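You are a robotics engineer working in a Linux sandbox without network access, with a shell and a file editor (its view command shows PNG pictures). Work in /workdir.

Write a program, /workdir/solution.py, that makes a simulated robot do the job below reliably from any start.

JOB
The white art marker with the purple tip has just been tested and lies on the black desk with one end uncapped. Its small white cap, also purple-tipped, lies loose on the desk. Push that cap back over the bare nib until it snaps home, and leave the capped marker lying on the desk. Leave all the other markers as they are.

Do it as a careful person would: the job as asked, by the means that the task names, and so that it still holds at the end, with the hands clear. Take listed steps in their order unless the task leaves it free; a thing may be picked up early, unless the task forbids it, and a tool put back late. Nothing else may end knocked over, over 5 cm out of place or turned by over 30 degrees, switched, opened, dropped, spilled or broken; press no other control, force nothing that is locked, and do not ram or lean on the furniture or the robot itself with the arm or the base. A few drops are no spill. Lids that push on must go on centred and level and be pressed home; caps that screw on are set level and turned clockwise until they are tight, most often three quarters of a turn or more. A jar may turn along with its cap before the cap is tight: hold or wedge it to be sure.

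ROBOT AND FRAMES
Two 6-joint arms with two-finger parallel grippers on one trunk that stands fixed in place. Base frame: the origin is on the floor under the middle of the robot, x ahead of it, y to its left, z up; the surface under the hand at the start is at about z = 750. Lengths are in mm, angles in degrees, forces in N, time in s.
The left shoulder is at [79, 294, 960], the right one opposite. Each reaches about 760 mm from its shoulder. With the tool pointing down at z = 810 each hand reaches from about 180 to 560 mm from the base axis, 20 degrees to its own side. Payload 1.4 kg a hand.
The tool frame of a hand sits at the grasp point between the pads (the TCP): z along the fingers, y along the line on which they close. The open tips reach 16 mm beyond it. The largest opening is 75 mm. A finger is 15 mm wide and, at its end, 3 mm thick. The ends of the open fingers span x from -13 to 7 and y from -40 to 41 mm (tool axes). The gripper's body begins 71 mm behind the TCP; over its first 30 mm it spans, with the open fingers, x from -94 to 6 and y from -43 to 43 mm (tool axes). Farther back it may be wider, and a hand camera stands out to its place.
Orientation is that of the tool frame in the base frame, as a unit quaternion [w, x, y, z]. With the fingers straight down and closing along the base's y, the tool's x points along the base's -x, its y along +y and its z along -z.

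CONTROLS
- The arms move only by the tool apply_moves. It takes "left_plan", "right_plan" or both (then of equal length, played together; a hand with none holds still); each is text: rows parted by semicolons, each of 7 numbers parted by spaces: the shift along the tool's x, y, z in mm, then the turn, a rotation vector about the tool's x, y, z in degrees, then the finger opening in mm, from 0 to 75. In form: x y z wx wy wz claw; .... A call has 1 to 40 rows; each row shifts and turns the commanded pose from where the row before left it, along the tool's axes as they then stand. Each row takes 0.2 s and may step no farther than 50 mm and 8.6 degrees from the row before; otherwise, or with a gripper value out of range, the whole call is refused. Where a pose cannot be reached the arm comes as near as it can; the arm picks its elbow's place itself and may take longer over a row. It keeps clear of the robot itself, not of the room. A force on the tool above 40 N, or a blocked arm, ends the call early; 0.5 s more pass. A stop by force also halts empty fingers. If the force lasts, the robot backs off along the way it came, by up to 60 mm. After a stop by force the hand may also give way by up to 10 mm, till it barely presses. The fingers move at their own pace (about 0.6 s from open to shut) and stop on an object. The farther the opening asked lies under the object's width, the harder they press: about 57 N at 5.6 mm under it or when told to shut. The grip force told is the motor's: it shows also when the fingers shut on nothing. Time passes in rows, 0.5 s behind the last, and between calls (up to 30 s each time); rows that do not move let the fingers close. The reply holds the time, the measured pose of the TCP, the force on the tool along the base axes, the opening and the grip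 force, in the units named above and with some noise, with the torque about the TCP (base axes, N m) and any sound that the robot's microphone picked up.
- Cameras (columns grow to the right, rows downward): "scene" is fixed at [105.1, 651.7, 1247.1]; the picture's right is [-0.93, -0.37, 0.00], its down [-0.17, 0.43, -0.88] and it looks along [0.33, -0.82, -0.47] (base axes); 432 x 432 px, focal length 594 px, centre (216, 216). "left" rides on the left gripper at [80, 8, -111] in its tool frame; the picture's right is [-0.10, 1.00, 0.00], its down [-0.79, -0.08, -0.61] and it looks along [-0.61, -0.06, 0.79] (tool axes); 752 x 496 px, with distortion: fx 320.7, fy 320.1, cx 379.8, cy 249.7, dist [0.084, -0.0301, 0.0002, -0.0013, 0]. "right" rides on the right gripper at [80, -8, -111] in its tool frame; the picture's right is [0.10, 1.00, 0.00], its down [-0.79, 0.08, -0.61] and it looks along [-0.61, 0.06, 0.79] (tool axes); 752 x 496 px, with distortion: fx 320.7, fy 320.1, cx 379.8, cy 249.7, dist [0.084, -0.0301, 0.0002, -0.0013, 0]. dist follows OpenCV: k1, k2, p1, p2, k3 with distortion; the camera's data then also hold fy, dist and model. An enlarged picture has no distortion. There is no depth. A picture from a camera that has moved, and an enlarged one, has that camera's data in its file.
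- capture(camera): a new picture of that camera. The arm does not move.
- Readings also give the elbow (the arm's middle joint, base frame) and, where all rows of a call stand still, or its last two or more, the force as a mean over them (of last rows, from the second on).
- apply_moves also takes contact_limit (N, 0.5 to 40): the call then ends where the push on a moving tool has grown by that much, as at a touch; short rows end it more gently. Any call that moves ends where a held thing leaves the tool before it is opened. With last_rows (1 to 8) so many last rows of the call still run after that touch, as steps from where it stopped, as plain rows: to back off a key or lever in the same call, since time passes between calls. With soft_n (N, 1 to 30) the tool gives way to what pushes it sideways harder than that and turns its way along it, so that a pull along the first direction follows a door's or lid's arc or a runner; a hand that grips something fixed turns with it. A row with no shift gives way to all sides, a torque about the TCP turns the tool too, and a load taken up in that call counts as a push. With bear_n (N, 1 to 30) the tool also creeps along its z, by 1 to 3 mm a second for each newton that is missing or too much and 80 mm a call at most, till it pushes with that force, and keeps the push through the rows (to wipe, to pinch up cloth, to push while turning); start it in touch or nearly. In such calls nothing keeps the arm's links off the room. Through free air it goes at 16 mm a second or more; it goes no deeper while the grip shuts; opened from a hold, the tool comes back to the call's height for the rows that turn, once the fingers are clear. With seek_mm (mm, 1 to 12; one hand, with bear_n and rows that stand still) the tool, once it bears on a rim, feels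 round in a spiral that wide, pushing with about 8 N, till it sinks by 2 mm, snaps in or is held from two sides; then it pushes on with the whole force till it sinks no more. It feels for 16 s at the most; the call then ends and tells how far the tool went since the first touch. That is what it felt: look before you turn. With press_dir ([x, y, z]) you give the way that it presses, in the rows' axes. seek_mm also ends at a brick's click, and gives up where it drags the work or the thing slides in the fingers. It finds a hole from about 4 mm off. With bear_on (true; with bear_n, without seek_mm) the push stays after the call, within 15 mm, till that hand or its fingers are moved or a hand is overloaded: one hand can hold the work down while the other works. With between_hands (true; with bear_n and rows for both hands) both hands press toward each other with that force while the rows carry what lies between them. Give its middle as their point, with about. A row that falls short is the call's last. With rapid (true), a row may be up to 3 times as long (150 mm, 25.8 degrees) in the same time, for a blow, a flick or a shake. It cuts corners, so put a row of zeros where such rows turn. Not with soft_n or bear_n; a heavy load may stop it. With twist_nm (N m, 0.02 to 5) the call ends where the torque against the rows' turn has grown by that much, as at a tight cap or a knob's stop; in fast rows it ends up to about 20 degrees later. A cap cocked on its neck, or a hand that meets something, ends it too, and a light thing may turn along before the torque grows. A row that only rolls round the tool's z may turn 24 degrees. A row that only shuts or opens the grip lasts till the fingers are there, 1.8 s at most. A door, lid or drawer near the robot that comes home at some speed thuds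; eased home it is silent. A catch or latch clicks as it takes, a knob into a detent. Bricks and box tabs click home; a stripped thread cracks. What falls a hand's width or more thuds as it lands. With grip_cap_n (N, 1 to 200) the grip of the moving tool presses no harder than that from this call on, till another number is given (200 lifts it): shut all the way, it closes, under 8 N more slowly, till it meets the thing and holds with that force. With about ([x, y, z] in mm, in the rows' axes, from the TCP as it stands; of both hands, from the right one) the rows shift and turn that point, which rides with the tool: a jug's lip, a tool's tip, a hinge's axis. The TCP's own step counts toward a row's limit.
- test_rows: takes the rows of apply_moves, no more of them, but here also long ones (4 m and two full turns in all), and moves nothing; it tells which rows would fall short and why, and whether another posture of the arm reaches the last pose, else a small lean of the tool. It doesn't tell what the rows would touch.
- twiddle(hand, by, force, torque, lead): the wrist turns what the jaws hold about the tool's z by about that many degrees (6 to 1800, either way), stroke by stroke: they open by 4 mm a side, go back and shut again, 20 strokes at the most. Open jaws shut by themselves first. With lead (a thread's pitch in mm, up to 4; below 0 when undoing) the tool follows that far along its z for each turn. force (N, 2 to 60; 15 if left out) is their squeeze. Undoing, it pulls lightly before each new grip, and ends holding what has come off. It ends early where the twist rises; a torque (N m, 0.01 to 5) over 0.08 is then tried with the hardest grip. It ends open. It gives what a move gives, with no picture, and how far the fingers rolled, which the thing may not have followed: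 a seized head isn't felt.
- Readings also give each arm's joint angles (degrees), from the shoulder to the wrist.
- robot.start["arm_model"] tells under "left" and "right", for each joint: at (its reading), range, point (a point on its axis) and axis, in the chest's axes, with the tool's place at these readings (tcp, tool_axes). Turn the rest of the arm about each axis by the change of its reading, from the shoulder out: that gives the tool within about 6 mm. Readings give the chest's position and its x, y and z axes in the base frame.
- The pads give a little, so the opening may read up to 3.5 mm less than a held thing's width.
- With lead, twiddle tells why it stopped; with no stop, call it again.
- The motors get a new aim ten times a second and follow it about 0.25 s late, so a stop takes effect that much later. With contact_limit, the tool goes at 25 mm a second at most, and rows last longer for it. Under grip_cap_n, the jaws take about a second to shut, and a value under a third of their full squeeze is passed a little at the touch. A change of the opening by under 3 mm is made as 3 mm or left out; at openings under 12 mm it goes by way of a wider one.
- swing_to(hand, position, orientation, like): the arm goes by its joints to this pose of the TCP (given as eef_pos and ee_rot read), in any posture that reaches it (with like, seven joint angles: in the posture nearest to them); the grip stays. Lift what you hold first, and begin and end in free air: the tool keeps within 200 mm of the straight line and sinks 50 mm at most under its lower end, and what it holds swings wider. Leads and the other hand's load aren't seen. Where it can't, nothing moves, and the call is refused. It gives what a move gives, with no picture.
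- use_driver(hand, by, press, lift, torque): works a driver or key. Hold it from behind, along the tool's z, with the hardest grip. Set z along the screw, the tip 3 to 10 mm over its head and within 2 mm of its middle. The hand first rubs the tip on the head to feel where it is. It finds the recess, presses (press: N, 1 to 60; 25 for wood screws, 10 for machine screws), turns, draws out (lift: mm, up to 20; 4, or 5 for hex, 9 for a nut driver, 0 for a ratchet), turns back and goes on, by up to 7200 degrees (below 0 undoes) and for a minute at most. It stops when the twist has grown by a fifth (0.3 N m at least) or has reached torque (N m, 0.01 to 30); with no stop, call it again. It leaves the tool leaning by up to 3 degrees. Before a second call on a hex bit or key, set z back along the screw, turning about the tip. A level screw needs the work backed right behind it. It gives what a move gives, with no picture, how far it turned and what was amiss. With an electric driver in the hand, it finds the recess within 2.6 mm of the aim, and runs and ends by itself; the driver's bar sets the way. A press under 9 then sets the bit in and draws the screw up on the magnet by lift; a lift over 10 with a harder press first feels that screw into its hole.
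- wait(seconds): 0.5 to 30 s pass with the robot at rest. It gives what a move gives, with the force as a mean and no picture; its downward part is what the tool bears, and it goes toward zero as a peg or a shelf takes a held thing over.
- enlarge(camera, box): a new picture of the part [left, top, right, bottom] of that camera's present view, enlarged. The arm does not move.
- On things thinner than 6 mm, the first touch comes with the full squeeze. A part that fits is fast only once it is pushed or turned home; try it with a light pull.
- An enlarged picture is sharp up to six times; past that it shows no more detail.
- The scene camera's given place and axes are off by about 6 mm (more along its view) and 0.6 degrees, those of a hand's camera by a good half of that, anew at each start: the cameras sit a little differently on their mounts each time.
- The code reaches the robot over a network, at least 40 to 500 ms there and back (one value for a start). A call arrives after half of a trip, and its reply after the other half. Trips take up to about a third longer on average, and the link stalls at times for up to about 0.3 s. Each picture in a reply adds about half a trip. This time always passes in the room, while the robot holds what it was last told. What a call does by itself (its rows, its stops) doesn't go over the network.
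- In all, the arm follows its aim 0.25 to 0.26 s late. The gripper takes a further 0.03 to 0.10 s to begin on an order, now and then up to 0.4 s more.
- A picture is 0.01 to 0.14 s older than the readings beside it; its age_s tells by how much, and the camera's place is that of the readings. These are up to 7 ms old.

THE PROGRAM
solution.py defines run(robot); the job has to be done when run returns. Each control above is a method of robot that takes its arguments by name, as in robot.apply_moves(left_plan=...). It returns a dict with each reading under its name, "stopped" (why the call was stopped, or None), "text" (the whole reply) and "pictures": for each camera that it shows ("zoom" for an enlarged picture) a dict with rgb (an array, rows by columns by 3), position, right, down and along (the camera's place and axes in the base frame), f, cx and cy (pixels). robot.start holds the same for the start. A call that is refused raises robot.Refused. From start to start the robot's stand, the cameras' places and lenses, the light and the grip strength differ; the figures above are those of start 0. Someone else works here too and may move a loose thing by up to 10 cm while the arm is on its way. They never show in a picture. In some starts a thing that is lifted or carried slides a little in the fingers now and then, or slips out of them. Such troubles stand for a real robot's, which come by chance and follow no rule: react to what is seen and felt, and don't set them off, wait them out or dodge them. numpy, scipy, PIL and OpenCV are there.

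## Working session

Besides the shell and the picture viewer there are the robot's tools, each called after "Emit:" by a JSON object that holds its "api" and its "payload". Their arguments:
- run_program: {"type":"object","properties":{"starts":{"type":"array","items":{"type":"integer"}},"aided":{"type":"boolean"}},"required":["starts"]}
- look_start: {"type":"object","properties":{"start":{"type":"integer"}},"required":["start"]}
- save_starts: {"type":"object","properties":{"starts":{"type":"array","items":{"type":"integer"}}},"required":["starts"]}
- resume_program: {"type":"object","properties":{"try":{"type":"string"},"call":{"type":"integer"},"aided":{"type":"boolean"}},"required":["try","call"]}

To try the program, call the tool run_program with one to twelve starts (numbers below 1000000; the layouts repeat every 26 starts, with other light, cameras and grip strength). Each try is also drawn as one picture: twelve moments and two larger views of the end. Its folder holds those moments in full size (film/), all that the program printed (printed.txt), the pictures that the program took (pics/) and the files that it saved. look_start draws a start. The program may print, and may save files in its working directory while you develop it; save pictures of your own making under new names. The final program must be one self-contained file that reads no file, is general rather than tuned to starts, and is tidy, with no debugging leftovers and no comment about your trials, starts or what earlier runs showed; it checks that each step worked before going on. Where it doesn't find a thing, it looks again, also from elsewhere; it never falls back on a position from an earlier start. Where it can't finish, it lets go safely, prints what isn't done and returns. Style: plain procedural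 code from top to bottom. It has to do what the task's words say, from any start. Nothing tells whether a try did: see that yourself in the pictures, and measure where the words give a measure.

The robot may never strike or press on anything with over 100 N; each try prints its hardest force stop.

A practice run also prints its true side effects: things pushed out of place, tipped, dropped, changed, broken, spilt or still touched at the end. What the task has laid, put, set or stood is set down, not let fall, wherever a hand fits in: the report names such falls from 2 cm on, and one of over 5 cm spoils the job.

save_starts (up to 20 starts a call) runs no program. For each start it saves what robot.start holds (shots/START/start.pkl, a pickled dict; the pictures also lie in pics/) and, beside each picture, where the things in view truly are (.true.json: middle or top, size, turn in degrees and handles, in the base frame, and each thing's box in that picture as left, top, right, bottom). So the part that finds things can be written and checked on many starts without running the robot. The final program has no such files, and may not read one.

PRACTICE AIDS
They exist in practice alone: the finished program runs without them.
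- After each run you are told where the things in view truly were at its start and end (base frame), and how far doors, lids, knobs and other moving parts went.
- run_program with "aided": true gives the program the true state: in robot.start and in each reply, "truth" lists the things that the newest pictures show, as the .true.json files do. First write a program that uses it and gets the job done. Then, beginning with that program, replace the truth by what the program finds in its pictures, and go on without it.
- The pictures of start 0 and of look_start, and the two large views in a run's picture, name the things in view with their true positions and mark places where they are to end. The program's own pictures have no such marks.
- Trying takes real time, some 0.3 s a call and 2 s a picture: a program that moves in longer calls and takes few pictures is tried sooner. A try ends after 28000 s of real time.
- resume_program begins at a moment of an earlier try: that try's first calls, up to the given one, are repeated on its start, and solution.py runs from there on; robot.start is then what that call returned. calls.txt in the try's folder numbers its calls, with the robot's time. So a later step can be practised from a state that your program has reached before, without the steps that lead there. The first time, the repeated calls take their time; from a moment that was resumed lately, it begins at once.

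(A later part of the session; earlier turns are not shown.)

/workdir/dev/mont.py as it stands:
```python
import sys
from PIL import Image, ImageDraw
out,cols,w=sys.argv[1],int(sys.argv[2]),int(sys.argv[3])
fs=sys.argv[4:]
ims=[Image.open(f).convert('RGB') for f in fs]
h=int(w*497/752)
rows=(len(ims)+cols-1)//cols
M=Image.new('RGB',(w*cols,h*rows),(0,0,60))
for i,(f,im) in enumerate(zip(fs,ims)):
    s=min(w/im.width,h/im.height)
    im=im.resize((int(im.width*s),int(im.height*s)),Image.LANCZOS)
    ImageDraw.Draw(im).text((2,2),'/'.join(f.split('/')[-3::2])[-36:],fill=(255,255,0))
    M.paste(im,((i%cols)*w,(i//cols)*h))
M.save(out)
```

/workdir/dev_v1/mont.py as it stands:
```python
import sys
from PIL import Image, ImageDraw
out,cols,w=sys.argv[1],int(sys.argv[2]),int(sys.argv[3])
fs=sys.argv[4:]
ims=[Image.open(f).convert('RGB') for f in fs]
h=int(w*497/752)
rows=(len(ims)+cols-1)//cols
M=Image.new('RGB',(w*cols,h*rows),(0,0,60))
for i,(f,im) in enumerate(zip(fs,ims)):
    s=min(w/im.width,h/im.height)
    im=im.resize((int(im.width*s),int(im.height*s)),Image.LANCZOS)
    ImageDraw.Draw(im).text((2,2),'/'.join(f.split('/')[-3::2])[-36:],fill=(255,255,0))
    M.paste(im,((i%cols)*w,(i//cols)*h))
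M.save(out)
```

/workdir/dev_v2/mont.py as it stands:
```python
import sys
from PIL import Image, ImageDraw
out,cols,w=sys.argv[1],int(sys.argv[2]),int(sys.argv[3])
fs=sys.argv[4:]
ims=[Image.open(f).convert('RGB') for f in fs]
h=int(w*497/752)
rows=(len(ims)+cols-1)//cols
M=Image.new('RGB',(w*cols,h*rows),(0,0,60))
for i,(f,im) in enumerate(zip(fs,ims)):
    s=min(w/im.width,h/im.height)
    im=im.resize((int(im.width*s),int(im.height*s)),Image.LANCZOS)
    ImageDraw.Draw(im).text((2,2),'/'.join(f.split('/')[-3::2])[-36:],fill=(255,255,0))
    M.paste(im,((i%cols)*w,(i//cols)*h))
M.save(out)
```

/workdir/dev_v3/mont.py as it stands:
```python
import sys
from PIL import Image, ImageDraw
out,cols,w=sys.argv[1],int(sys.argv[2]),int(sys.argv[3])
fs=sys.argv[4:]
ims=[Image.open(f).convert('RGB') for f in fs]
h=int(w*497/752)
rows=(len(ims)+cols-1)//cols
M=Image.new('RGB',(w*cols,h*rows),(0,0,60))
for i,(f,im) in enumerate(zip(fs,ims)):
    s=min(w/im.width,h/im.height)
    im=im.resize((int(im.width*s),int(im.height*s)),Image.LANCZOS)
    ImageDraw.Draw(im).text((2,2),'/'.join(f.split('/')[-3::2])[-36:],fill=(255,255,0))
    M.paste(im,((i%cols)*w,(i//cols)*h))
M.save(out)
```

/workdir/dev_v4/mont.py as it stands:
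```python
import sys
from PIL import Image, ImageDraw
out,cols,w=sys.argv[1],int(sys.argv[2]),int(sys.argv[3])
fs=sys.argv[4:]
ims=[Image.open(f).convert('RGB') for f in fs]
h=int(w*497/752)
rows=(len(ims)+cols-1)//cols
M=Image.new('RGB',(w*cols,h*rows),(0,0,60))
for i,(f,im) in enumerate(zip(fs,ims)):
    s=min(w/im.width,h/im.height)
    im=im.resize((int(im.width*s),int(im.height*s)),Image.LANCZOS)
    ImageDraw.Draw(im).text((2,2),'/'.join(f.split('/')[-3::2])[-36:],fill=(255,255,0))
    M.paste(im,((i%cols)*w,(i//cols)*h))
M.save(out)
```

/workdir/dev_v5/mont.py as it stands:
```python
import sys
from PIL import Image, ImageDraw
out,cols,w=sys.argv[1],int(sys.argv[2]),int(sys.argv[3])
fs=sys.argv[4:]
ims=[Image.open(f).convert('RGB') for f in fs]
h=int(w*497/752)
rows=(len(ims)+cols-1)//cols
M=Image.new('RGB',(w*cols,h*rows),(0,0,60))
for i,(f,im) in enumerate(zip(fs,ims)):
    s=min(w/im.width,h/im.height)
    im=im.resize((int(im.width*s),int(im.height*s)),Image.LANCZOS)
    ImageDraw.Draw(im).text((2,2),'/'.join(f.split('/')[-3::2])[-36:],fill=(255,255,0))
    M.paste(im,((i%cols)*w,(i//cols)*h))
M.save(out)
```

View /tmp/m.png

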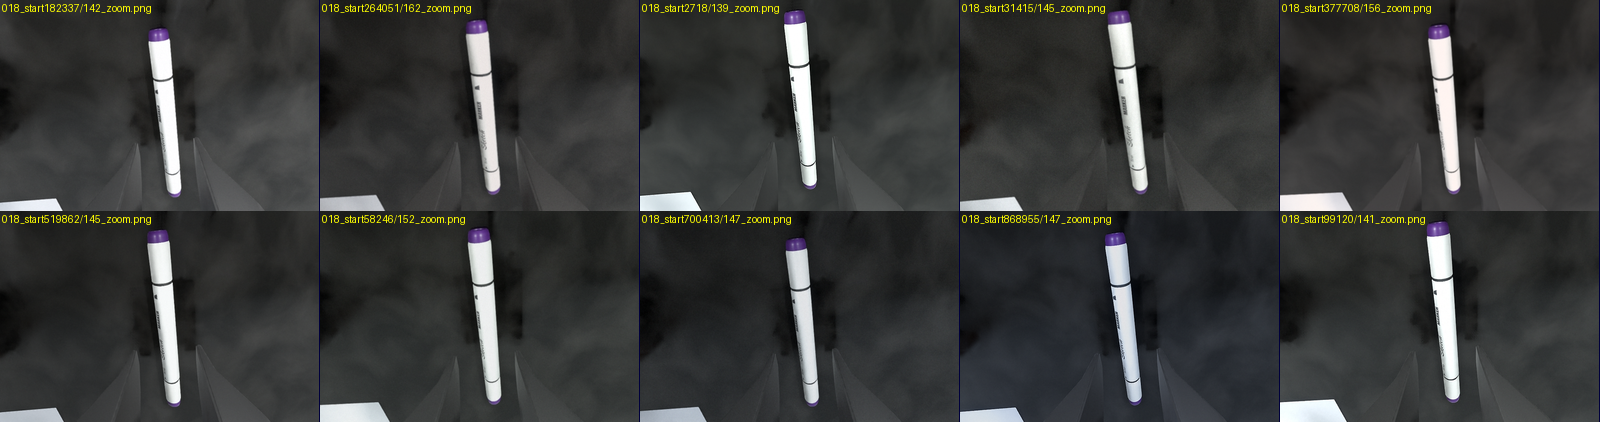

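Emit:
{"api": "run_program", "payload": {"starts": [4099,16381,65537,123457,222223,314159,444449,555557,662607,777781,888887,999983]}}

```text
start 4099: the program ran to its end; ended at 187 s after 124 calls; force stops 0; side effects: none; picture: runs/019_start4099/film.png
truly, at the start (base frame, mm): purple-tipped art marker middle [400.0, 80.0, 757.0], turned -90.0 degrees; fine end cap middle [380.0, -40.0, 765.0], turned -90.0 degrees; chisel end cap middle [340.0, 80.0, 757.0], turned 90.0 degrees; spare paper sheet middle [575.0, -201.0, 750.0], its own corners [[473.0, -50.0, 750.0], [468.0, -347.0, 750.0], [678.0, -351.0, 750.0], [683.0, -54.0, 750.0]], 100% lying open; paper sheet middle [578.0, -198.0, 750.0], its own corners [[473.0, -50.0, 750.0], [473.0, -347.0, 752.0], [683.0, -346.0, 752.0], [683.0, -49.0, 750.0]], 100% lying open; chisel end cap middle [701.0, -168.0, 757.0], turned 92.0 degrees; chisel end cap middle [701.0, -152.0, 757.0], turned 92.0 degrees; chisel end cap middle [701.0, -136.0, 757.0], turned 93.0 degrees; chisel end cap middle [701.0, -200.0, 757.0], turned 92.0 degrees; chisel end cap middle [700.0, -120.0, 757.0], turned 94.0 degrees; chisel end cap middle [704.0, -184.0, 757.0], turned 92.0 degrees; chisel end cap middle [702.0, -216.0, 757.0], turned 92.0 degrees; chisel end cap middle [700.0, -104.0, 757.0], turned 94.0 degrees; chisel end cap middle [702.0, -232.0, 757.0], turned 91.0 degrees; chisel end cap middle [700.0, -88.0, 757.0], turned 94.0 degrees; chisel end cap middle [701.0, -248.0, 757.0], turned 91.0 degrees
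truly, at the end (base frame, mm): purple-tipped art marker middle [400.0, 79.0, 757.0], turned -90.0 degrees; chisel end cap middle [340.0, 79.0, 757.0], turned 90.0 degrees; spare paper sheet middle [575.0, -201.0, 750.0], its own corners [[473.0, -50.0, 750.0], [468.0, -347.0, 750.0], [678.0, -351.0, 750.0], [683.0, -54.0, 750.0]], 100% lying open; fine end cap middle [461.0, 78.0, 757.0], turned -90.0 degrees; paper sheet middle [578.0, -198.0, 750.0], its own corners [[473.0, -50.0, 750.0], [473.0, -347.0, 752.0], [683.0, -346.0, 752.0], [683.0, -49.0, 750.0]], 100% lying open; front pen pot middle [580.0, -478.0, 807.0], turned -55.0 degrees; small whiteboard middle [595.0, 512.0, 754.0], turned -87.0 degrees; back pen pot middle [677.0, -458.0, 807.0], turned -70.0 degrees; navy-capped Dolmiska whiteboard marker middle [678.0, -473.0, 816.0], turned -90.0 degrees; chisel end cap middle [700.0, -296.0, 757.0], turned 91.0 degrees; chisel end cap middle [700.0, -280.0, 757.0], turned 91.0 degrees; chisel end cap middle [700.0, -264.0, 757.0], turned 91.0 degrees; chisel end cap middle [701.0, -248.0, 757.0], turned 91.0 degrees; chisel end cap middle [702.0, -232.0, 757.0], turned 91.0 degrees; chisel end cap middle [702.0, -216.0, 757.0], turned 92.0 degrees; chisel end cap middle [701.0, -200.0, 757.0], turned 92.0 degrees
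The cap is home and the marker lies on the desk.

start 16381: the program ran to its end; ended at 194 s after 120 calls; force stops 0; side effects: none; picture: runs/019_start16381/film.png
truly, at the start (base frame, mm): purple-tipped art marker middle [400.0, 80.0, 757.0], turned -90.0 degrees; fine end cap middle [380.0, -40.0, 765.0], turned -90.0 degrees; chisel end cap middle [340.0, 80.0, 757.0], turned 90.0 degrees; spare paper sheet middle [575.0, -201.0, 750.0], its own corners [[473.0, -50.0, 750.0], [468.0, -347.0, 750.0], [678.0, -351.0, 750.0], [683.0, -54.0, 750.0]], 100% lying open; paper sheet middle [578.0, -198.0, 750.0], its own corners [[473.0, -50.0, 750.0], [473.0, -347.0, 752.0], [683.0, -346.0, 752.0], [683.0, -49.0, 750.0]], 100% lying open; chisel end cap middle [700.0, -120.0, 757.0], turned 94.0 degrees; chisel end cap middle [700.0, -104.0, 757.0], turned 94.0 degrees; chisel end cap middle [700.0, -88.0, 757.0], turned 94.0 degrees; chisel end cap middle [699.0, -56.0, 757.0], turned 94.0 degrees; chisel end cap middle [702.0, -232.0, 757.0], turned 91.0 degrees; chisel end cap middle [701.0, -248.0, 757.0], turned 91.0 degrees; chisel end cap middle [700.0, -264.0, 757.0], turned 91.0 degrees
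truly, at the end (base frame, mm): purple-tipped art marker middle [399.0, 79.0, 757.0], turned -90.0 degrees; chisel end cap middle [339.0, 79.0, 757.0], turned 90.0 degrees; fine end cap middle [459.0, 78.0, 757.0], turned -90.0 degrees; spare paper sheet middle [575.0, -201.0, 750.0], its own corners [[473.0, -50.0, 750.0], [468.0, -347.0, 750.0], [678.0, -351.0, 750.0], [683.0, -54.0, 750.0]], 100% lying open; paper sheet middle [578.0, -198.0, 750.0], its own corners [[473.0, -50.0, 750.0], [473.0, -347.0, 752.0], [683.0, -346.0, 752.0], [683.0, -49.0, 750.0]], 100% lying open; front pen pot middle [580.0, -478.0, 807.0], turned -55.0 degrees; small whiteboard middle [595.0, 512.0, 754.0], turned -87.0 degrees; back pen pot middle [677.0, -458.0, 807.0], turned -70.0 degrees; navy-capped Dolmiska whiteboard marker middle [678.0, -473.0, 816.0], turned -90.0 degrees; chisel end cap middle [700.0, -296.0, 757.0], turned 91.0 degrees; marker cap middle [703.0, -481.0, 868.0], turned -90.0 degrees; red-capped Inkwold pocket-clip whiteboard marker middle [749.0, -329.0, 758.0], turned -89.0 degrees; blue-capped Inkwold pocket-clip whiteboard marker middle [754.0, -311.0, 758.0], turned -89.0 degrees; black-capped Inkwold pocket-clip whiteboard marker middle [754.0, -346.0, 758.0], turned -89.0 degrees; chisel end cap middle [700.0, -104.0, 757.0], turned 94.0 degrees; chisel end cap middle [700.0, -88.0, 757.0], turned 94.0 degrees
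The cap is home and the marker lies on the desk.

start 65537: the program ran to its end; ended at 215 s after 132 calls; force stops 0; side effects: none; picture: runs/019_start65537/film.png
truly, at the start (base frame, mm): purple-tipped art marker middle [400.0, 80.0, 757.0], turned -90.0 degrees; fine end cap middle [380.0, -40.0, 765.0], turned -90.0 degrees; chisel end cap middle [340.0, 80.0, 757.0], turned 90.0 degrees; spare paper sheet middle [575.0, -201.0, 750.0], its own corners [[473.0, -50.0, 750.0], [468.0, -347.0, 750.0], [678.0, -351.0, 750.0], [683.0, -54.0, 750.0]], 100% lying open; paper sheet middle [578.0, -198.0, 750.0], its own corners [[473.0, -50.0, 750.0], [473.0, -347.0, 752.0], [683.0, -346.0, 752.0], [683.0, -49.0, 750.0]], 100% lying open
truly, at the end (base frame, mm): purple-tipped art marker middle [400.0, 79.0, 757.0], turned -90.0 degrees; chisel end cap middle [340.0, 79.0, 757.0], turned 90.0 degrees; spare paper sheet middle [575.0, -201.0, 750.0], its own corners [[473.0, -50.0, 750.0], [468.0, -347.0, 750.0], [678.0, -351.0, 750.0], [683.0, -54.0, 750.0]], 100% lying open; fine end cap middle [460.0, 78.0, 757.0], turned -90.0 degrees; paper sheet middle [578.0, -198.0, 750.0], its own corners [[473.0, -50.0, 750.0], [473.0, -347.0, 752.0], [683.0, -346.0, 752.0], [683.0, -49.0, 750.0]], 100% lying open; front pen pot middle [580.0, -478.0, 807.0], turned -55.0 degrees; small whiteboard middle [595.0, 512.0, 754.0], turned -87.0 degrees; back pen pot middle [677.0, -458.0, 807.0], turned -70.0 degrees; chisel end cap middle [700.0, -296.0, 757.0], turned 91.0 degrees; chisel end cap middle [700.0, -280.0, 757.0], turned 91.0 degrees; chisel end cap middle [700.0, -264.0, 757.0], turned 91.0 degrees; chisel end cap middle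 [701.0, -248.0, 757.0], turned 91.0 degrees; chisel end cap middle [702.0, -232.0, 757.0], turned 91.0 degrees; marker cap middle [703.0, -481.0, 868.0], turned -90.0 degrees; red-capped Inkwold pocket-clip whiteboard marker middle [749.0, -329.0, 758.0], turned -89.0 degrees; blue-capped Inkwold pocket-clip whiteboard marker middle [754.0, -311.0, 758.0], turned -89.0 degrees
The cap is home and the marker lies on the desk.

start 123457: the program ran to its end; ended at 243 s after 118 calls; force stops 0; side effects: none; picture: runs/019_start123457/film.png
truly, at the start (base frame, mm): purple-tipped art marker middle [350.0, 130.0, 757.0], turned -90.0 degrees; fine end cap middle [330.0, 10.0, 765.0], turned -90.0 degrees; chisel end cap middle [290.0, 130.0, 757.0], turned 90.0 degrees; spare paper sheet middle [525.0, -150.0, 750.0], its own corners [[423.0, 0.0, 750.0], [418.0, -297.0, 750.0], [628.0, -301.0, 750.0], [633.0, -4.0, 750.0]], 100% lying open; paper sheet middle [528.0, -148.0, 750.0], its own corners [[423.0, 0.0, 750.0], [424.0, -297.0, 752.0], [633.0, -296.0, 752.0], [633.0, 1.0, 750.0]], 100% lying open; chisel end cap middle [650.0, -38.0, 757.0], turned 94.0 degrees; chisel end cap middle [649.0, -6.0, 757.0], turned 94.0 degrees; chisel end cap middle [650.0, -54.0, 757.0], turned 94.0 degrees; chisel end cap middle [650.0, -70.0, 757.0], turned 94.0 degrees; chisel end cap middle [651.0, -86.0, 757.0], turned 93.0 degrees; chisel end cap middle [651.0, -102.0, 757.0], turned 92.0 degrees; chisel end cap middle [651.0, -118.0, 757.0], turned 92.0 degrees; small whiteboard middle [545.0, 562.0, 754.0], turned -87.0 degrees; chisel end cap middle [654.0, -134.0, 757.0], turned 92.0 degrees; chisel end cap middle [651.0, -150.0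, 757.0], turned 92.0 degrees; chisel end cap middle [653.0, -166.0, 757.0], turned 92.0 degrees
truly, at the end (base frame, mm): purple-tipped art marker middle [349.0, 131.0, 757.0], turned -90.0 degrees; front pen pot middle [530.0, -428.0, 807.0], turned -55.0 degrees; fine end cap middle [409.0, 131.0, 757.0], turned -90.0 degrees; chisel end cap middle [289.0, 131.0, 757.0], turned 90.0 degrees; spare paper sheet middle [525.0, -150.0, 750.0], its own corners [[423.0, 0.0, 750.0], [418.0, -297.0, 750.0], [628.0, -301.0, 750.0], [633.0, -4.0, 750.0]], 100% lying open; paper sheet middle [528.0, -148.0, 750.0], its own corners [[423.0, 0.0, 750.0], [424.0, -297.0, 752.0], [633.0, -296.0, 752.0], [633.0, 1.0, 750.0]], 100% lying open; navy-capped Dolmiska whiteboard marker middle [628.0, -423.0, 816.0], turned -90.0 degrees; back pen pot middle [628.0, -407.0, 807.0], turned -70.0 degrees; marker cap middle [653.0, -431.0, 868.0], turned -90.0 degrees; chisel end cap middle [650.0, -246.0, 757.0], turned 91.0 degrees; chisel end cap middle [650.0, -230.0, 757.0], turned 91.0 degrees; chisel end cap middle [650.0, -214.0, 757.0], turned 91.0 degrees; chisel end cap middle [651.0, -198.0, 757.0], turned 91.0 degrees; small whiteboard middle [545.0, 562.0, 754.0], turned -87.0 degrees; chisel end cap middle [652.0, -182.0, 757.0], turned 91.0 degrees; chisel end cap middle [653.0, -166.0, 757.0], turned 92.0 degrees
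The cap is home and the marker lies on the desk.

start 222223: the program ran to its end; ended at 184 s after 115 calls; force stops 0; side effects: none; picture: runs/019_start222223/film.png
truly, at the start (base frame, mm): purple-tipped art marker middle [400.0, 80.0, 757.0], turned -90.0 degrees; chisel end cap middle [340.0, 80.0, 757.0], turned 90.0 degrees; fine end cap middle [380.0, -40.0, 765.0], turned -90.0 degrees; spare paper sheet middle [575.0, -201.0, 750.0], its own corners [[473.0, -50.0, 750.0], [468.0, -347.0, 750.0], [678.0, -351.0, 750.0], [683.0, -54.0, 750.0]], 100% lying open; paper sheet middle [578.0, -198.0, 750.0], its own corners [[473.0, -50.0, 750.0], [473.0, -347.0, 752.0], [683.0, -346.0, 752.0], [683.0, -49.0, 750.0]], 100% lying open
truly, at the end (base frame, mm): purple-tipped art marker middle [399.0, 79.0, 757.0], turned -90.0 degrees; chisel end cap middle [339.0, 79.0, 757.0], turned 90.0 degrees; fine end cap middle [460.0, 79.0, 757.0], turned -90.0 degrees; spare paper sheet middle [575.0, -201.0, 750.0], its own corners [[473.0, -50.0, 750.0], [468.0, -347.0, 750.0], [678.0, -351.0, 750.0], [683.0, -54.0, 750.0]], 100% lying open; paper sheet middle [578.0, -198.0, 750.0], its own corners [[473.0, -50.0, 750.0], [473.0, -347.0, 752.0], [683.0, -346.0, 752.0], [683.0, -49.0, 750.0]], 100% lying open; front pen pot middle [580.0, -478.0, 807.0], turned -55.0 degrees; small whiteboard middle [595.0, 512.0, 754.0], turned -87.0 degrees; back pen pot middle [677.0, -458.0, 807.0], turned -70.0 degrees; navy-capped Dolmiska whiteboard marker middle [678.0, -473.0, 816.0], turned -90.0 degrees; chisel end cap middle [700.0, -296.0, 757.0], turned 91.0 degrees; chisel end cap middle [700.0, -280.0, 757.0], turned 91.0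 degrees; red-capped Inkwold pocket-clip whiteboard marker middle [749.0, -329.0, 758.0], turned -89.0 degrees; blue-capped Inkwold pocket-clip whiteboard marker middle [754.0, -311.0, 758.0], turned -89.0 degrees; black-capped Inkwold pocket-clip whiteboard marker middle [754.0, -346.0, 758.0], turned -89.0 degrees; pink-tipped art marker middle [760.0, -294.0, 757.0], turned -89.0 degrees; chisel end cap middle [700.0, -88.0, 757.0], turned 94.0 degrees
The cap is home and the marker lies on the desk.

start 314159: the program ran to its end; ended at 227 s after 119 calls; force stops 0; side effects: none; picture: runs/019_start314159/film.png
truly, at the start (base frame, mm): purple-tipped art marker middle [400.0, 80.0, 757.0], turned -90.0 degrees; chisel end cap middle [340.0, 80.0, 757.0], turned 90.0 degrees; fine end cap middle [380.0, -40.0, 765.0], turned -90.0 degrees; spare paper sheet middle [575.0, -201.0, 750.0], its own corners [[473.0, -50.0, 750.0], [468.0, -347.0, 750.0], [678.0, -351.0, 750.0], [683.0, -54.0, 750.0]], 100% lying open; paper sheet middle [578.0, -198.0, 750.0], its own corners [[473.0, -50.0, 750.0], [473.0, -347.0, 752.0], [683.0, -346.0, 752.0], [683.0, -49.0, 750.0]], 100% lying open
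truly, at the end (base frame, mm): purple-tipped art marker middle [399.0, 80.0, 757.0], turned -90.0 degrees; chisel end cap middle [339.0, 80.0, 757.0], turned 90.0 degrees; fine end cap middle [460.0, 80.0, 757.0], turned -90.0 degrees; spare paper sheet middle [575.0, -201.0, 750.0], its own corners [[473.0, -50.0, 750.0], [468.0, -347.0, 750.0], [678.0, -351.0, 750.0], [683.0, -54.0, 750.0]], 100% lying open; paper sheet middle [578.0, -198.0, 750.0], its own corners [[473.0, -50.0, 750.0], [473.0, -347.0, 752.0], [683.0, -346.0, 752.0], [683.0, -49.0, 750.0]], 100% lying open; front pen pot middle [580.0, -478.0, 807.0], turned -55.0 degrees; small whiteboard middle [595.0, 512.0, 754.0], turned -87.0 degrees; back pen pot middle [677.0, -458.0, 807.0], turned -70.0 degrees; navy-capped Dolmiska whiteboard marker middle [678.0, -473.0, 816.0], turned -90.0 degrees; chisel end cap middle [700.0, -296.0, 757.0], turned 91.0 degrees; red-capped Inkwold pocket-clip whiteboard marker middle [749.0, -329.0, 758.0], turned -89.0 degrees; blue-capped Inkwold pocket-clip whiteboard marker middle [754.0, -311.0, 758.0], turned -89.0 degrees; black-capped Inkwold pocket-clip whiteboard marker middle [754.0, -346.0, 758.0], turned -89.0 degrees; chisel end cap middle [700.0, -104.0, 757.0], turned 94.0 degrees; chisel end cap middle [700.0, -88.0, 757.0], turned 94.0 degrees
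The cap is home and the marker lies on the desk.

start 444449: the program ran to its end; ended at 219 s after 121 calls; force stops 0; side effects: none; picture: runs/019_start444449/film.png
truly, at the start (base frame, mm): purple-tipped art marker middle [350.0, 80.0, 757.0], turned -90.0 degrees; fine end cap middle [330.0, -40.0, 765.0], turned -90.0 degrees; chisel end cap middle [290.0, 80.0, 757.0], turned 90.0 degrees; spare paper sheet middle [525.0, -200.0, 750.0], its own corners [[423.0, -50.0, 750.0], [418.0, -347.0, 750.0], [628.0, -351.0, 750.0], [633.0, -54.0, 750.0]], 100% lying open; paper sheet middle [528.0, -198.0, 750.0], its own corners [[423.0, -50.0, 750.0], [424.0, -347.0, 752.0], [633.0, -346.0, 752.0], [633.0, -49.0, 750.0]], 100% lying open; chisel end cap middle [651.0, -136.0, 757.0], turned 93.0 degrees; chisel end cap middle [651.0, -152.0, 757.0], turned 92.0 degrees; chisel end cap middle [650.0, -120.0, 757.0], turned 94.0 degrees; chisel end cap middle [651.0, -168.0, 757.0], turned 92.0 degrees; chisel end cap middle [650.0, -104.0, 757.0], turned 94.0 degrees; chisel end cap middle [650.0, -88.0, 757.0], turned 94.0 degrees; chisel end cap middle [651.0, -200.0, 757.0], turned 92.0 degrees; chisel end cap middle [654.0, -184.0, 757.0], turned 92.0 degrees; chisel end cap middle [649.0, -56.0, 757.0], turned 94.0 degrees; chisel end cap middle [653.0, -216.0, 757.0], turned 92.0 degrees; chisel end cap middle [652.0, -232.0, 757.0], turned 91.0 degrees
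truly, at the end (base frame, mm): purple-tipped art marker middle [351.0, 80.0, 757.0], turned -90.0 degrees; spare paper sheet middle [525.0, -200.0, 750.0], its own corners [[423.0, -50.0, 750.0], [418.0, -347.0, 750.0], [628.0, -351.0, 750.0], [633.0, -54.0, 750.0]], 100% lying open; paper sheet middle [528.0, -198.0, 750.0], its own corners [[423.0, -50.0, 750.0], [424.0, -347.0, 752.0], [633.0, -346.0, 752.0], [633.0, -49.0, 750.0]], 100% lying open; front pen pot middle [530.0, -478.0, 807.0], turned -55.0 degrees; fine end cap middle [412.0, 81.0, 757.0], turned -90.0 degrees; chisel end cap middle [291.0, 80.0, 757.0], turned 90.0 degrees; small whiteboard middle [545.0, 512.0, 754.0], turned -87.0 degrees; back pen pot middle [628.0, -457.0, 807.0], turned -70.0 degrees; navy-capped Dolmiska whiteboard marker middle [628.0, -473.0, 816.0], turned -90.0 degrees; chisel end cap middle [650.0, -296.0, 757.0], turned 91.0 degrees; chisel end cap middle [650.0, -280.0, 757.0], turned 91.0 degrees; chisel end cap middle [650.0, -264.0, 757.0], turned 91.0 degrees; chisel end cap middle [651.0, -248.0, 757.0], turned 91.0 degrees; chisel end cap middle [652.0, -232.0, 757.0], turned 91.0 degrees; chisel end cap middle [653.0, -216.0, 757.0], turned 92.0 degrees; marker cap middle [653.0, -481.0, 868.0], turned -90.0 degrees
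The cap is home and the marker lies on the desk.

start 555557: the program ran to its end; ended at 250 s after 121 calls; force stops 0; side effects: none; picture: runs/019_start555557/film.png
truly, at the start (base frame, mm): purple-tipped art marker middle [400.0, 80.0, 757.0], turned -90.0 degrees; chisel end cap middle [340.0, 80.0, 757.0], turned 90.0 degrees; fine end cap middle [380.0, -40.0, 765.0], turned -90.0 degrees; spare paper sheet middle [575.0, -201.0, 750.0], its own corners [[473.0, -50.0, 750.0], [468.0, -347.0, 750.0], [678.0, -351.0, 750.0], [683.0, -54.0, 750.0]], 100% lying open; paper sheet middle [578.0, -198.0, 750.0], its own corners [[473.0, -50.0, 750.0], [473.0, -347.0, 752.0], [683.0, -346.0, 752.0], [683.0, -49.0, 750.0]], 100% lying open
truly, at the end (base frame, mm): purple-tipped art marker middle [399.0, 79.0, 757.0], turned -90.0 degrees; chisel end cap middle [339.0, 79.0, 757.0], turned 90.0 degrees; spare paper sheet middle [575.0, -201.0, 750.0], its own corners [[473.0, -50.0, 750.0], [468.0, -347.0, 750.0], [678.0, -351.0, 750.0], [683.0, -54.0, 750.0]], 100% lying open; fine end cap middle [459.0, 79.0, 757.0], turned -90.0 degrees; paper sheet middle [578.0, -198.0, 750.0], its own corners [[473.0, -50.0, 750.0], [473.0, -347.0, 752.0], [683.0, -346.0, 752.0], [683.0, -49.0, 750.0]], 100% lying open; front pen pot middle [580.0, -478.0, 807.0], turned -55.0 degrees; small whiteboard middle [595.0, 512.0, 754.0], turned -87.0 degrees; back pen pot middle [677.0, -458.0, 807.0], turned -70.0 degrees; chisel end cap middle [700.0, -296.0, 757.0], turned 91.0 degrees; chisel end cap middle [700.0, -280.0, 757.0], turned 91.0 degrees; chisel end cap middle [700.0, -264.0, 757.0], turned 91.0 degrees; chisel end cap middle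 [701.0, -248.0, 757.0], turned 91.0 degrees; chisel end cap middle [702.0, -232.0, 757.0], turned 91.0 degrees; chisel end cap middle [702.0, -216.0, 757.0], turned 92.0 degrees; marker cap middle [703.0, -481.0, 868.0], turned -90.0 degrees; red-capped Inkwold pocket-clip whiteboard marker middle [749.0, -329.0, 758.0], turned -89.0 degrees
The cap is home and the marker lies on the desk.

start 662607: the program ran to its end; ended at 207 s after 132 calls; force stops 0; side effects: none; picture: runs/019_start662607/film.png
truly, at the start (base frame, mm): purple-tipped art marker middle [350.0, 80.0, 757.0], turned -90.0 degrees; chisel end cap middle [290.0, 80.0, 757.0], turned 90.0 degrees; fine end cap middle [330.0, -40.0, 765.0], turned -90.0 degrees; spare paper sheet middle [525.0, -201.0, 750.0], its own corners [[423.0, -50.0, 750.0], [418.0, -347.0, 750.0], [628.0, -351.0, 750.0], [633.0, -54.0, 750.0]], 100% lying open; paper sheet middle [528.0, -198.0, 750.0], its own corners [[423.0, -50.0, 750.0], [423.0, -347.0, 752.0], [633.0, -346.0, 752.0], [633.0, -49.0, 750.0]], 100% lying open; chisel end cap middle [650.0, -120.0, 757.0], turned 94.0 degrees; chisel end cap middle [650.0, -104.0, 757.0], turned 94.0 degrees; chisel end cap middle [651.0, -136.0, 757.0], turned 93.0 degrees; chisel end cap middle [650.0, -88.0, 757.0], turned 94.0 degrees; chisel end cap middle [651.0, -152.0, 757.0], turned 92.0 degrees; chisel end cap middle [651.0, -168.0, 757.0], turned 92.0 degrees; chisel end cap middle [649.0, -56.0, 757.0], turned 94.0 degrees; chisel end cap middle [654.0, -184.0, 757.0], turned 92.0 degrees; chisel end cap middle [651.0, -200.0, 757.0], turned 92.0 degrees; chisel end cap middle [652.0, -216.0, 757.0], turned 92.0 degrees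; chisel end cap middle [652.0, -232.0, 757.0], turned 91.0 degrees
truly, at the end (base frame, mm): purple-tipped art marker middle [350.0, 76.0, 757.0], turned -89.0 degrees; spare paper sheet middle [525.0, -201.0, 750.0], its own corners [[423.0, -50.0, 750.0], [418.0, -347.0, 750.0], [628.0, -351.0, 750.0], [633.0, -54.0, 750.0]], 100% lying open; paper sheet middle [528.0, -198.0, 750.0], its own corners [[423.0, -50.0, 750.0], [423.0, -347.0, 752.0], [633.0, -346.0, 752.0], [633.0, -49.0, 750.0]], 100% lying open; front pen pot middle [530.0, -478.0, 807.0], turned -55.0 degrees; fine end cap middle [411.0, 77.0, 757.0], turned -89.0 degrees; chisel end cap middle [290.0, 76.0, 757.0], turned 91.0 degrees; small whiteboard middle [545.0, 512.0, 754.0], turned -87.0 degrees; back pen pot middle [627.0, -458.0, 807.0], turned -70.0 degrees; chisel end cap middle [650.0, -296.0, 757.0], turned 91.0 degrees; chisel end cap middle [650.0, -280.0, 757.0], turned 91.0 degrees; navy-capped Dolmiska whiteboard marker middle [628.0, -473.0, 816.0], turned -90.0 degrees; chisel end cap middle [650.0, -264.0, 757.0], turned 91.0 degrees; chisel end cap middle [651.0, -248.0, 757.0], turned 91.0 degrees; chisel end cap middle [652.0, -232.0, 757.0], turned 91.0 degrees; chisel end cap middle [652.0, -216.0, 757.0], turned 92.0 degrees; chisel end cap middle [651.0, -200.0, 757.0], turned 92.0 degrees
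The cap is home and the marker lies on the desk.

start 777781: the program ran to its end; ended at 239 s after 127 calls; force stops 0; side effects: none; picture: runs/019_start777781/film.png
truly, at the start (base frame, mm): purple-tipped art marker middle [400.0, 80.0, 757.0], turned -90.0 degrees; fine end cap middle [380.0, -40.0, 765.0], turned -90.0 degrees; chisel end cap middle [340.0, 80.0, 757.0], turned 90.0 degrees; spare paper sheet middle [575.0, -201.0, 750.0], its own corners [[473.0, -50.0, 750.0], [468.0, -347.0, 750.0], [678.0, -351.0, 750.0], [683.0, -54.0, 750.0]], 100% lying open; paper sheet middle [578.0, -198.0, 750.0], its own corners [[473.0, -50.0, 750.0], [473.0, -347.0, 752.0], [683.0, -346.0, 752.0], [683.0, -49.0, 750.0]], 100% lying open; chisel end cap middle [700.0, -88.0, 757.0], turned 94.0 degrees; chisel end cap middle [700.0, -104.0, 757.0], turned 94.0 degrees; chisel end cap middle [700.0, -120.0, 757.0], turned 94.0 degrees; chisel end cap middle [701.0, -136.0, 757.0], turned 93.0 degrees; chisel end cap middle [699.0, -56.0, 757.0], turned 94.0 degrees; chisel end cap middle [701.0, -152.0, 757.0], turned 92.0 degrees; chisel end cap middle [701.0, -168.0, 757.0], turned 92.0 degrees
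truly, at the end (base frame, mm): purple-tipped art marker middle [399.0, 81.0, 757.0], turned -90.0 degrees; chisel end cap middle [339.0, 80.0, 757.0], turned 90.0 degrees; fine end cap middle [459.0, 81.0, 757.0], turned -90.0 degrees; spare paper sheet middle [575.0, -201.0, 750.0], its own corners [[473.0, -50.0, 750.0], [468.0, -347.0, 750.0], [678.0, -351.0, 750.0], [683.0, -54.0, 750.0]], 100% lying open; paper sheet middle [578.0, -198.0, 750.0], its own corners [[473.0, -50.0, 750.0], [473.0, -347.0, 752.0], [683.0, -346.0, 752.0], [683.0, -49.0, 750.0]], 100% lying open; front pen pot middle [580.0, -478.0, 807.0], turned -55.0 degrees; small whiteboard middle [595.0, 512.0, 754.0], turned -87.0 degrees; back pen pot middle [677.0, -458.0, 807.0], turned -70.0 degrees; chisel end cap middle [700.0, -296.0, 757.0], turned 91.0 degrees; chisel end cap middle [700.0, -280.0, 757.0], turned 91.0 degrees; chisel end cap middle [700.0, -264.0, 757.0], turned 91.0 degrees; chisel end cap middle [701.0, -248.0, 757.0], turned 91.0 degrees; chisel end cap middle [702.0, -232.0, 757.0], turned 91.0 degrees; marker cap middle [703.0, -481.0, 868.0], turned -90.0 degrees; red-capped Inkwold pocket-clip whiteboard marker middle [749.0, -329.0, 758.0], turned -89.0 degrees; blue-capped Inkwold pocket-clip whiteboard marker middle [754.0, -311.0, 758.0], turned -89.0 degrees
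The cap is home and the marker lies on the desk.

start 888887: the program ran to its end; ended at 201 s after 127 calls; force stops 0; side effects: none; picture: runs/019_start888887/film.png
truly, at the start (base frame, mm): purple-tipped art marker middle [350.0, 80.0, 757.0], turned -90.0 degrees; fine end cap middle [330.0, -40.0, 765.0], turned -90.0 degrees; chisel end cap middle [290.0, 80.0, 757.0], turned 90.0 degrees; spare paper sheet middle [525.0, -201.0, 750.0], its own corners [[423.0, -50.0, 750.0], [418.0, -347.0, 750.0], [628.0, -351.0, 750.0], [633.0, -54.0, 750.0]], 100% lying open; paper sheet middle [528.0, -198.0, 750.0], its own corners [[423.0, -50.0, 750.0], [423.0, -347.0, 752.0], [633.0, -346.0, 752.0], [633.0, -49.0, 750.0]], 100% lying open; chisel end cap middle [651.0, -152.0, 757.0], turned 92.0 degrees; chisel end cap middle [651.0, -168.0, 757.0], turned 92.0 degrees; chisel end cap middle [651.0, -136.0, 757.0], turned 93.0 degrees; chisel end cap middle [650.0, -120.0, 757.0], turned 94.0 degrees; chisel end cap middle [651.0, -200.0, 757.0], turned 92.0 degrees; chisel end cap middle [654.0, -184.0, 757.0], turned 92.0 degrees; chisel end cap middle [650.0, -104.0, 757.0], turned 94.0 degrees; chisel end cap middle [652.0, -216.0, 757.0], turned 92.0 degrees; chisel end cap middle [650.0, -88.0, 757.0], turned 94.0 degrees; chisel end cap middle [652.0, -232.0, 757.0], turned 91.0 degrees; chisel end cap middle [651.0, -248.0, 757.0], turned 91.0 degrees
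truly, at the end (base frame, mm): purple-tipped art marker middle [348.0, 80.0, 757.0], turned -91.0 degrees; spare paper sheet middle [525.0, -201.0, 750.0], its own corners [[423.0, -50.0, 750.0], [418.0, -347.0, 750.0], [628.0, -351.0, 750.0], [633.0, -54.0, 750.0]], 100% lying open; paper sheet middle [528.0, -198.0, 750.0], its own corners [[423.0, -50.0, 750.0], [423.0, -347.0, 752.0], [633.0, -346.0, 752.0], [633.0, -49.0, 750.0]], 100% lying open; front pen pot middle [530.0, -478.0, 807.0], turned -55.0 degrees; chisel end cap middle [288.0, 81.0, 757.0], turned 89.0 degrees; fine end cap middle [408.0, 79.0, 757.0], turned -91.0 degrees; small whiteboard middle [545.0, 512.0, 754.0], turned -87.0 degrees; back pen pot middle [627.0, -458.0, 807.0], turned -70.0 degrees; chisel end cap middle [650.0, -296.0, 757.0], turned 91.0 degrees; navy-capped Dolmiska whiteboard marker middle [628.0, -473.0, 816.0], turned -90.0 degrees; chisel end cap middle [650.0, -280.0, 757.0], turned 91.0 degrees; chisel end cap middle [650.0, -264.0, 757.0], turned 91.0 degrees; chisel end cap middle [651.0, -248.0, 757.0], turned 91.0 degrees; chisel end cap middle [652.0, -232.0, 757.0], turned 91.0 degrees; chisel end cap middle [652.0, -216.0, 757.0], turned 92.0 degrees; chisel end cap middle [651.0, -200.0, 757.0], turned 92.0 degrees
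The cap is home and the marker lies on the desk.

start 999983: the program ran to its end; ended at 234 s after 135 calls; force stops 0; side effects: none; picture: runs/019_start999983/film.png
truly, at the start (base frame, mm): purple-tipped art marker middle [350.0, 80.0, 757.0], turned -90.0 degrees; fine end cap middle [330.0, -40.0, 765.0], turned -90.0 degrees; chisel end cap middle [290.0, 80.0, 757.0], turned 90.0 degrees; spare paper sheet middle [525.0, -201.0, 750.0], its own corners [[423.0, -50.0, 750.0], [418.0, -347.0, 750.0], [628.0, -351.0, 750.0], [633.0, -54.0, 750.0]], 100% lying open; paper sheet middle [528.0, -198.0, 750.0], its own corners [[423.0, -50.0, 750.0], [423.0, -347.0, 752.0], [633.0, -346.0, 752.0], [633.0, -49.0, 750.0]], 100% lying open; chisel end cap middle [650.0, -120.0, 757.0], turned 94.0 degrees; chisel end cap middle [651.0, -136.0, 757.0], turned 93.0 degrees; chisel end cap middle [651.0, -152.0, 757.0], turned 92.0 degrees; chisel end cap middle [650.0, -104.0, 757.0], turned 94.0 degrees; chisel end cap middle [650.0, -88.0, 757.0], turned 94.0 degrees; chisel end cap middle [651.0, -168.0, 757.0], turned 92.0 degrees; chisel end cap middle [649.0, -56.0, 757.0], turned 94.0 degrees; chisel end cap middle [651.0, -200.0, 757.0], turned 92.0 degrees; chisel end cap middle [654.0, -184.0, 757.0], turned 92.0 degrees; chisel end cap middle [652.0, -216.0, 757.0], turned 92.0 degrees; chisel end cap middle [652.0, -232.0, 757.0], turned 91.0 degrees
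truly, at the end (base frame, mm): purple-tipped art marker middle [350.0, 77.0, 757.0], turned -90.0 degrees; spare paper sheet middle [525.0, -201.0, 750.0], its own corners [[423.0, -50.0, 750.0], [418.0, -347.0, 750.0], [628.0, -351.0, 750.0], [633.0, -54.0, 750.0]], 100% lying open; paper sheet middle [528.0, -198.0, 750.0], its own corners [[423.0, -50.0, 750.0], [423.0, -347.0, 752.0], [633.0, -346.0, 752.0], [633.0, -49.0, 750.0]], 100% lying open; front pen pot middle [530.0, -478.0, 807.0], turned -55.0 degrees; fine end cap middle [410.0, 78.0, 757.0], turned -90.0 degrees; chisel end cap middle [290.0, 77.0, 757.0], turned 90.0 degrees; small whiteboard middle [545.0, 512.0, 754.0], turned -87.0 degrees; back pen pot middle [627.0, -458.0, 807.0], turned -70.0 degrees; navy-capped Dolmiska whiteboard marker middle [628.0, -473.0, 816.0], turned -90.0 degrees; chisel end cap middle [650.0, -296.0, 757.0], turned 91.0 degrees; chisel end cap middle [650.0, -280.0, 757.0], turned 91.0 degrees; chisel end cap middle [650.0, -264.0, 757.0], turned 91.0 degrees; chisel end cap middle [651.0, -248.0, 757.0], turned 91.0 degrees; marker cap middle [653.0, -481.0, 868.0], turned -90.0 degrees; red-capped Inkwold pocket-clip whiteboard marker middle [699.0, -329.0, 758.0], turned -89.0 degrees; blue-capped Inkwold pocket-clip whiteboard marker middle [704.0, -311.0, 758.0], turned -89.0 degrees
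The cap is home and the marker lies on the desk.
```

```bash
cd /workdir; f=""; for d in runs/019_*; do f="$f $(ls $d/pics/*.png | sort | tail -1)"; done; python3 dev/mont.py /tmp/m.png 6 260 $f; cat runs/01[89]_*/printed.txt | sort | uniq -c; md5sum solution.py runs/018_start2718/solution.py runs/019_start4099/solution.py; grep -nE "log\(|dbg|sabot|scramble|#D|open\(|truth|pickle" solution.py
```

```text
     22 The cap is home and the marker lies on the desk.
b81290db6205d4b3e697e6ddd1652557  solution.py
b81290db6205d4b3e697e6ddd1652557  runs/018_start2718/solution.py
b81290db6205d4b3e697e6ddd1652557  runs/019_start4099/solution.py
```

View /tmp/m.png

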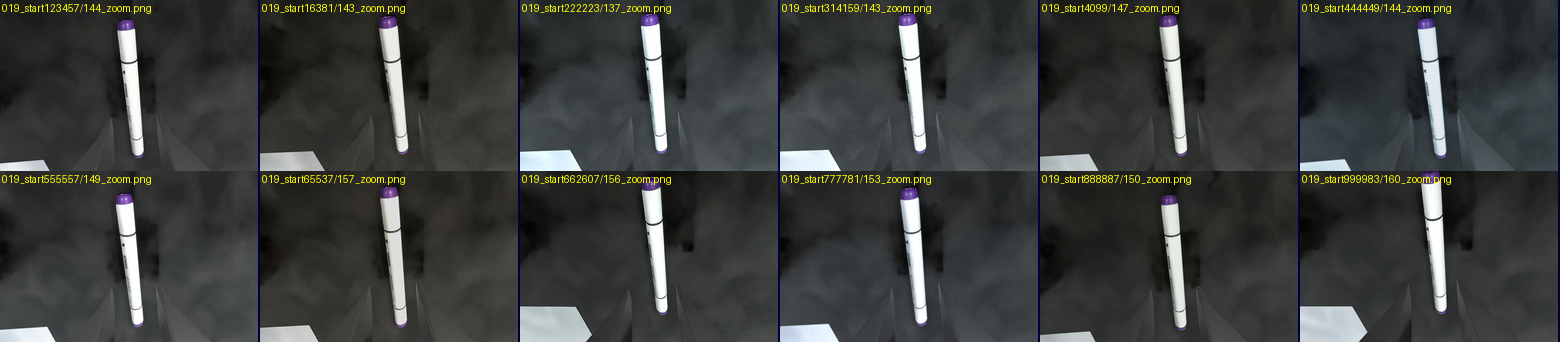

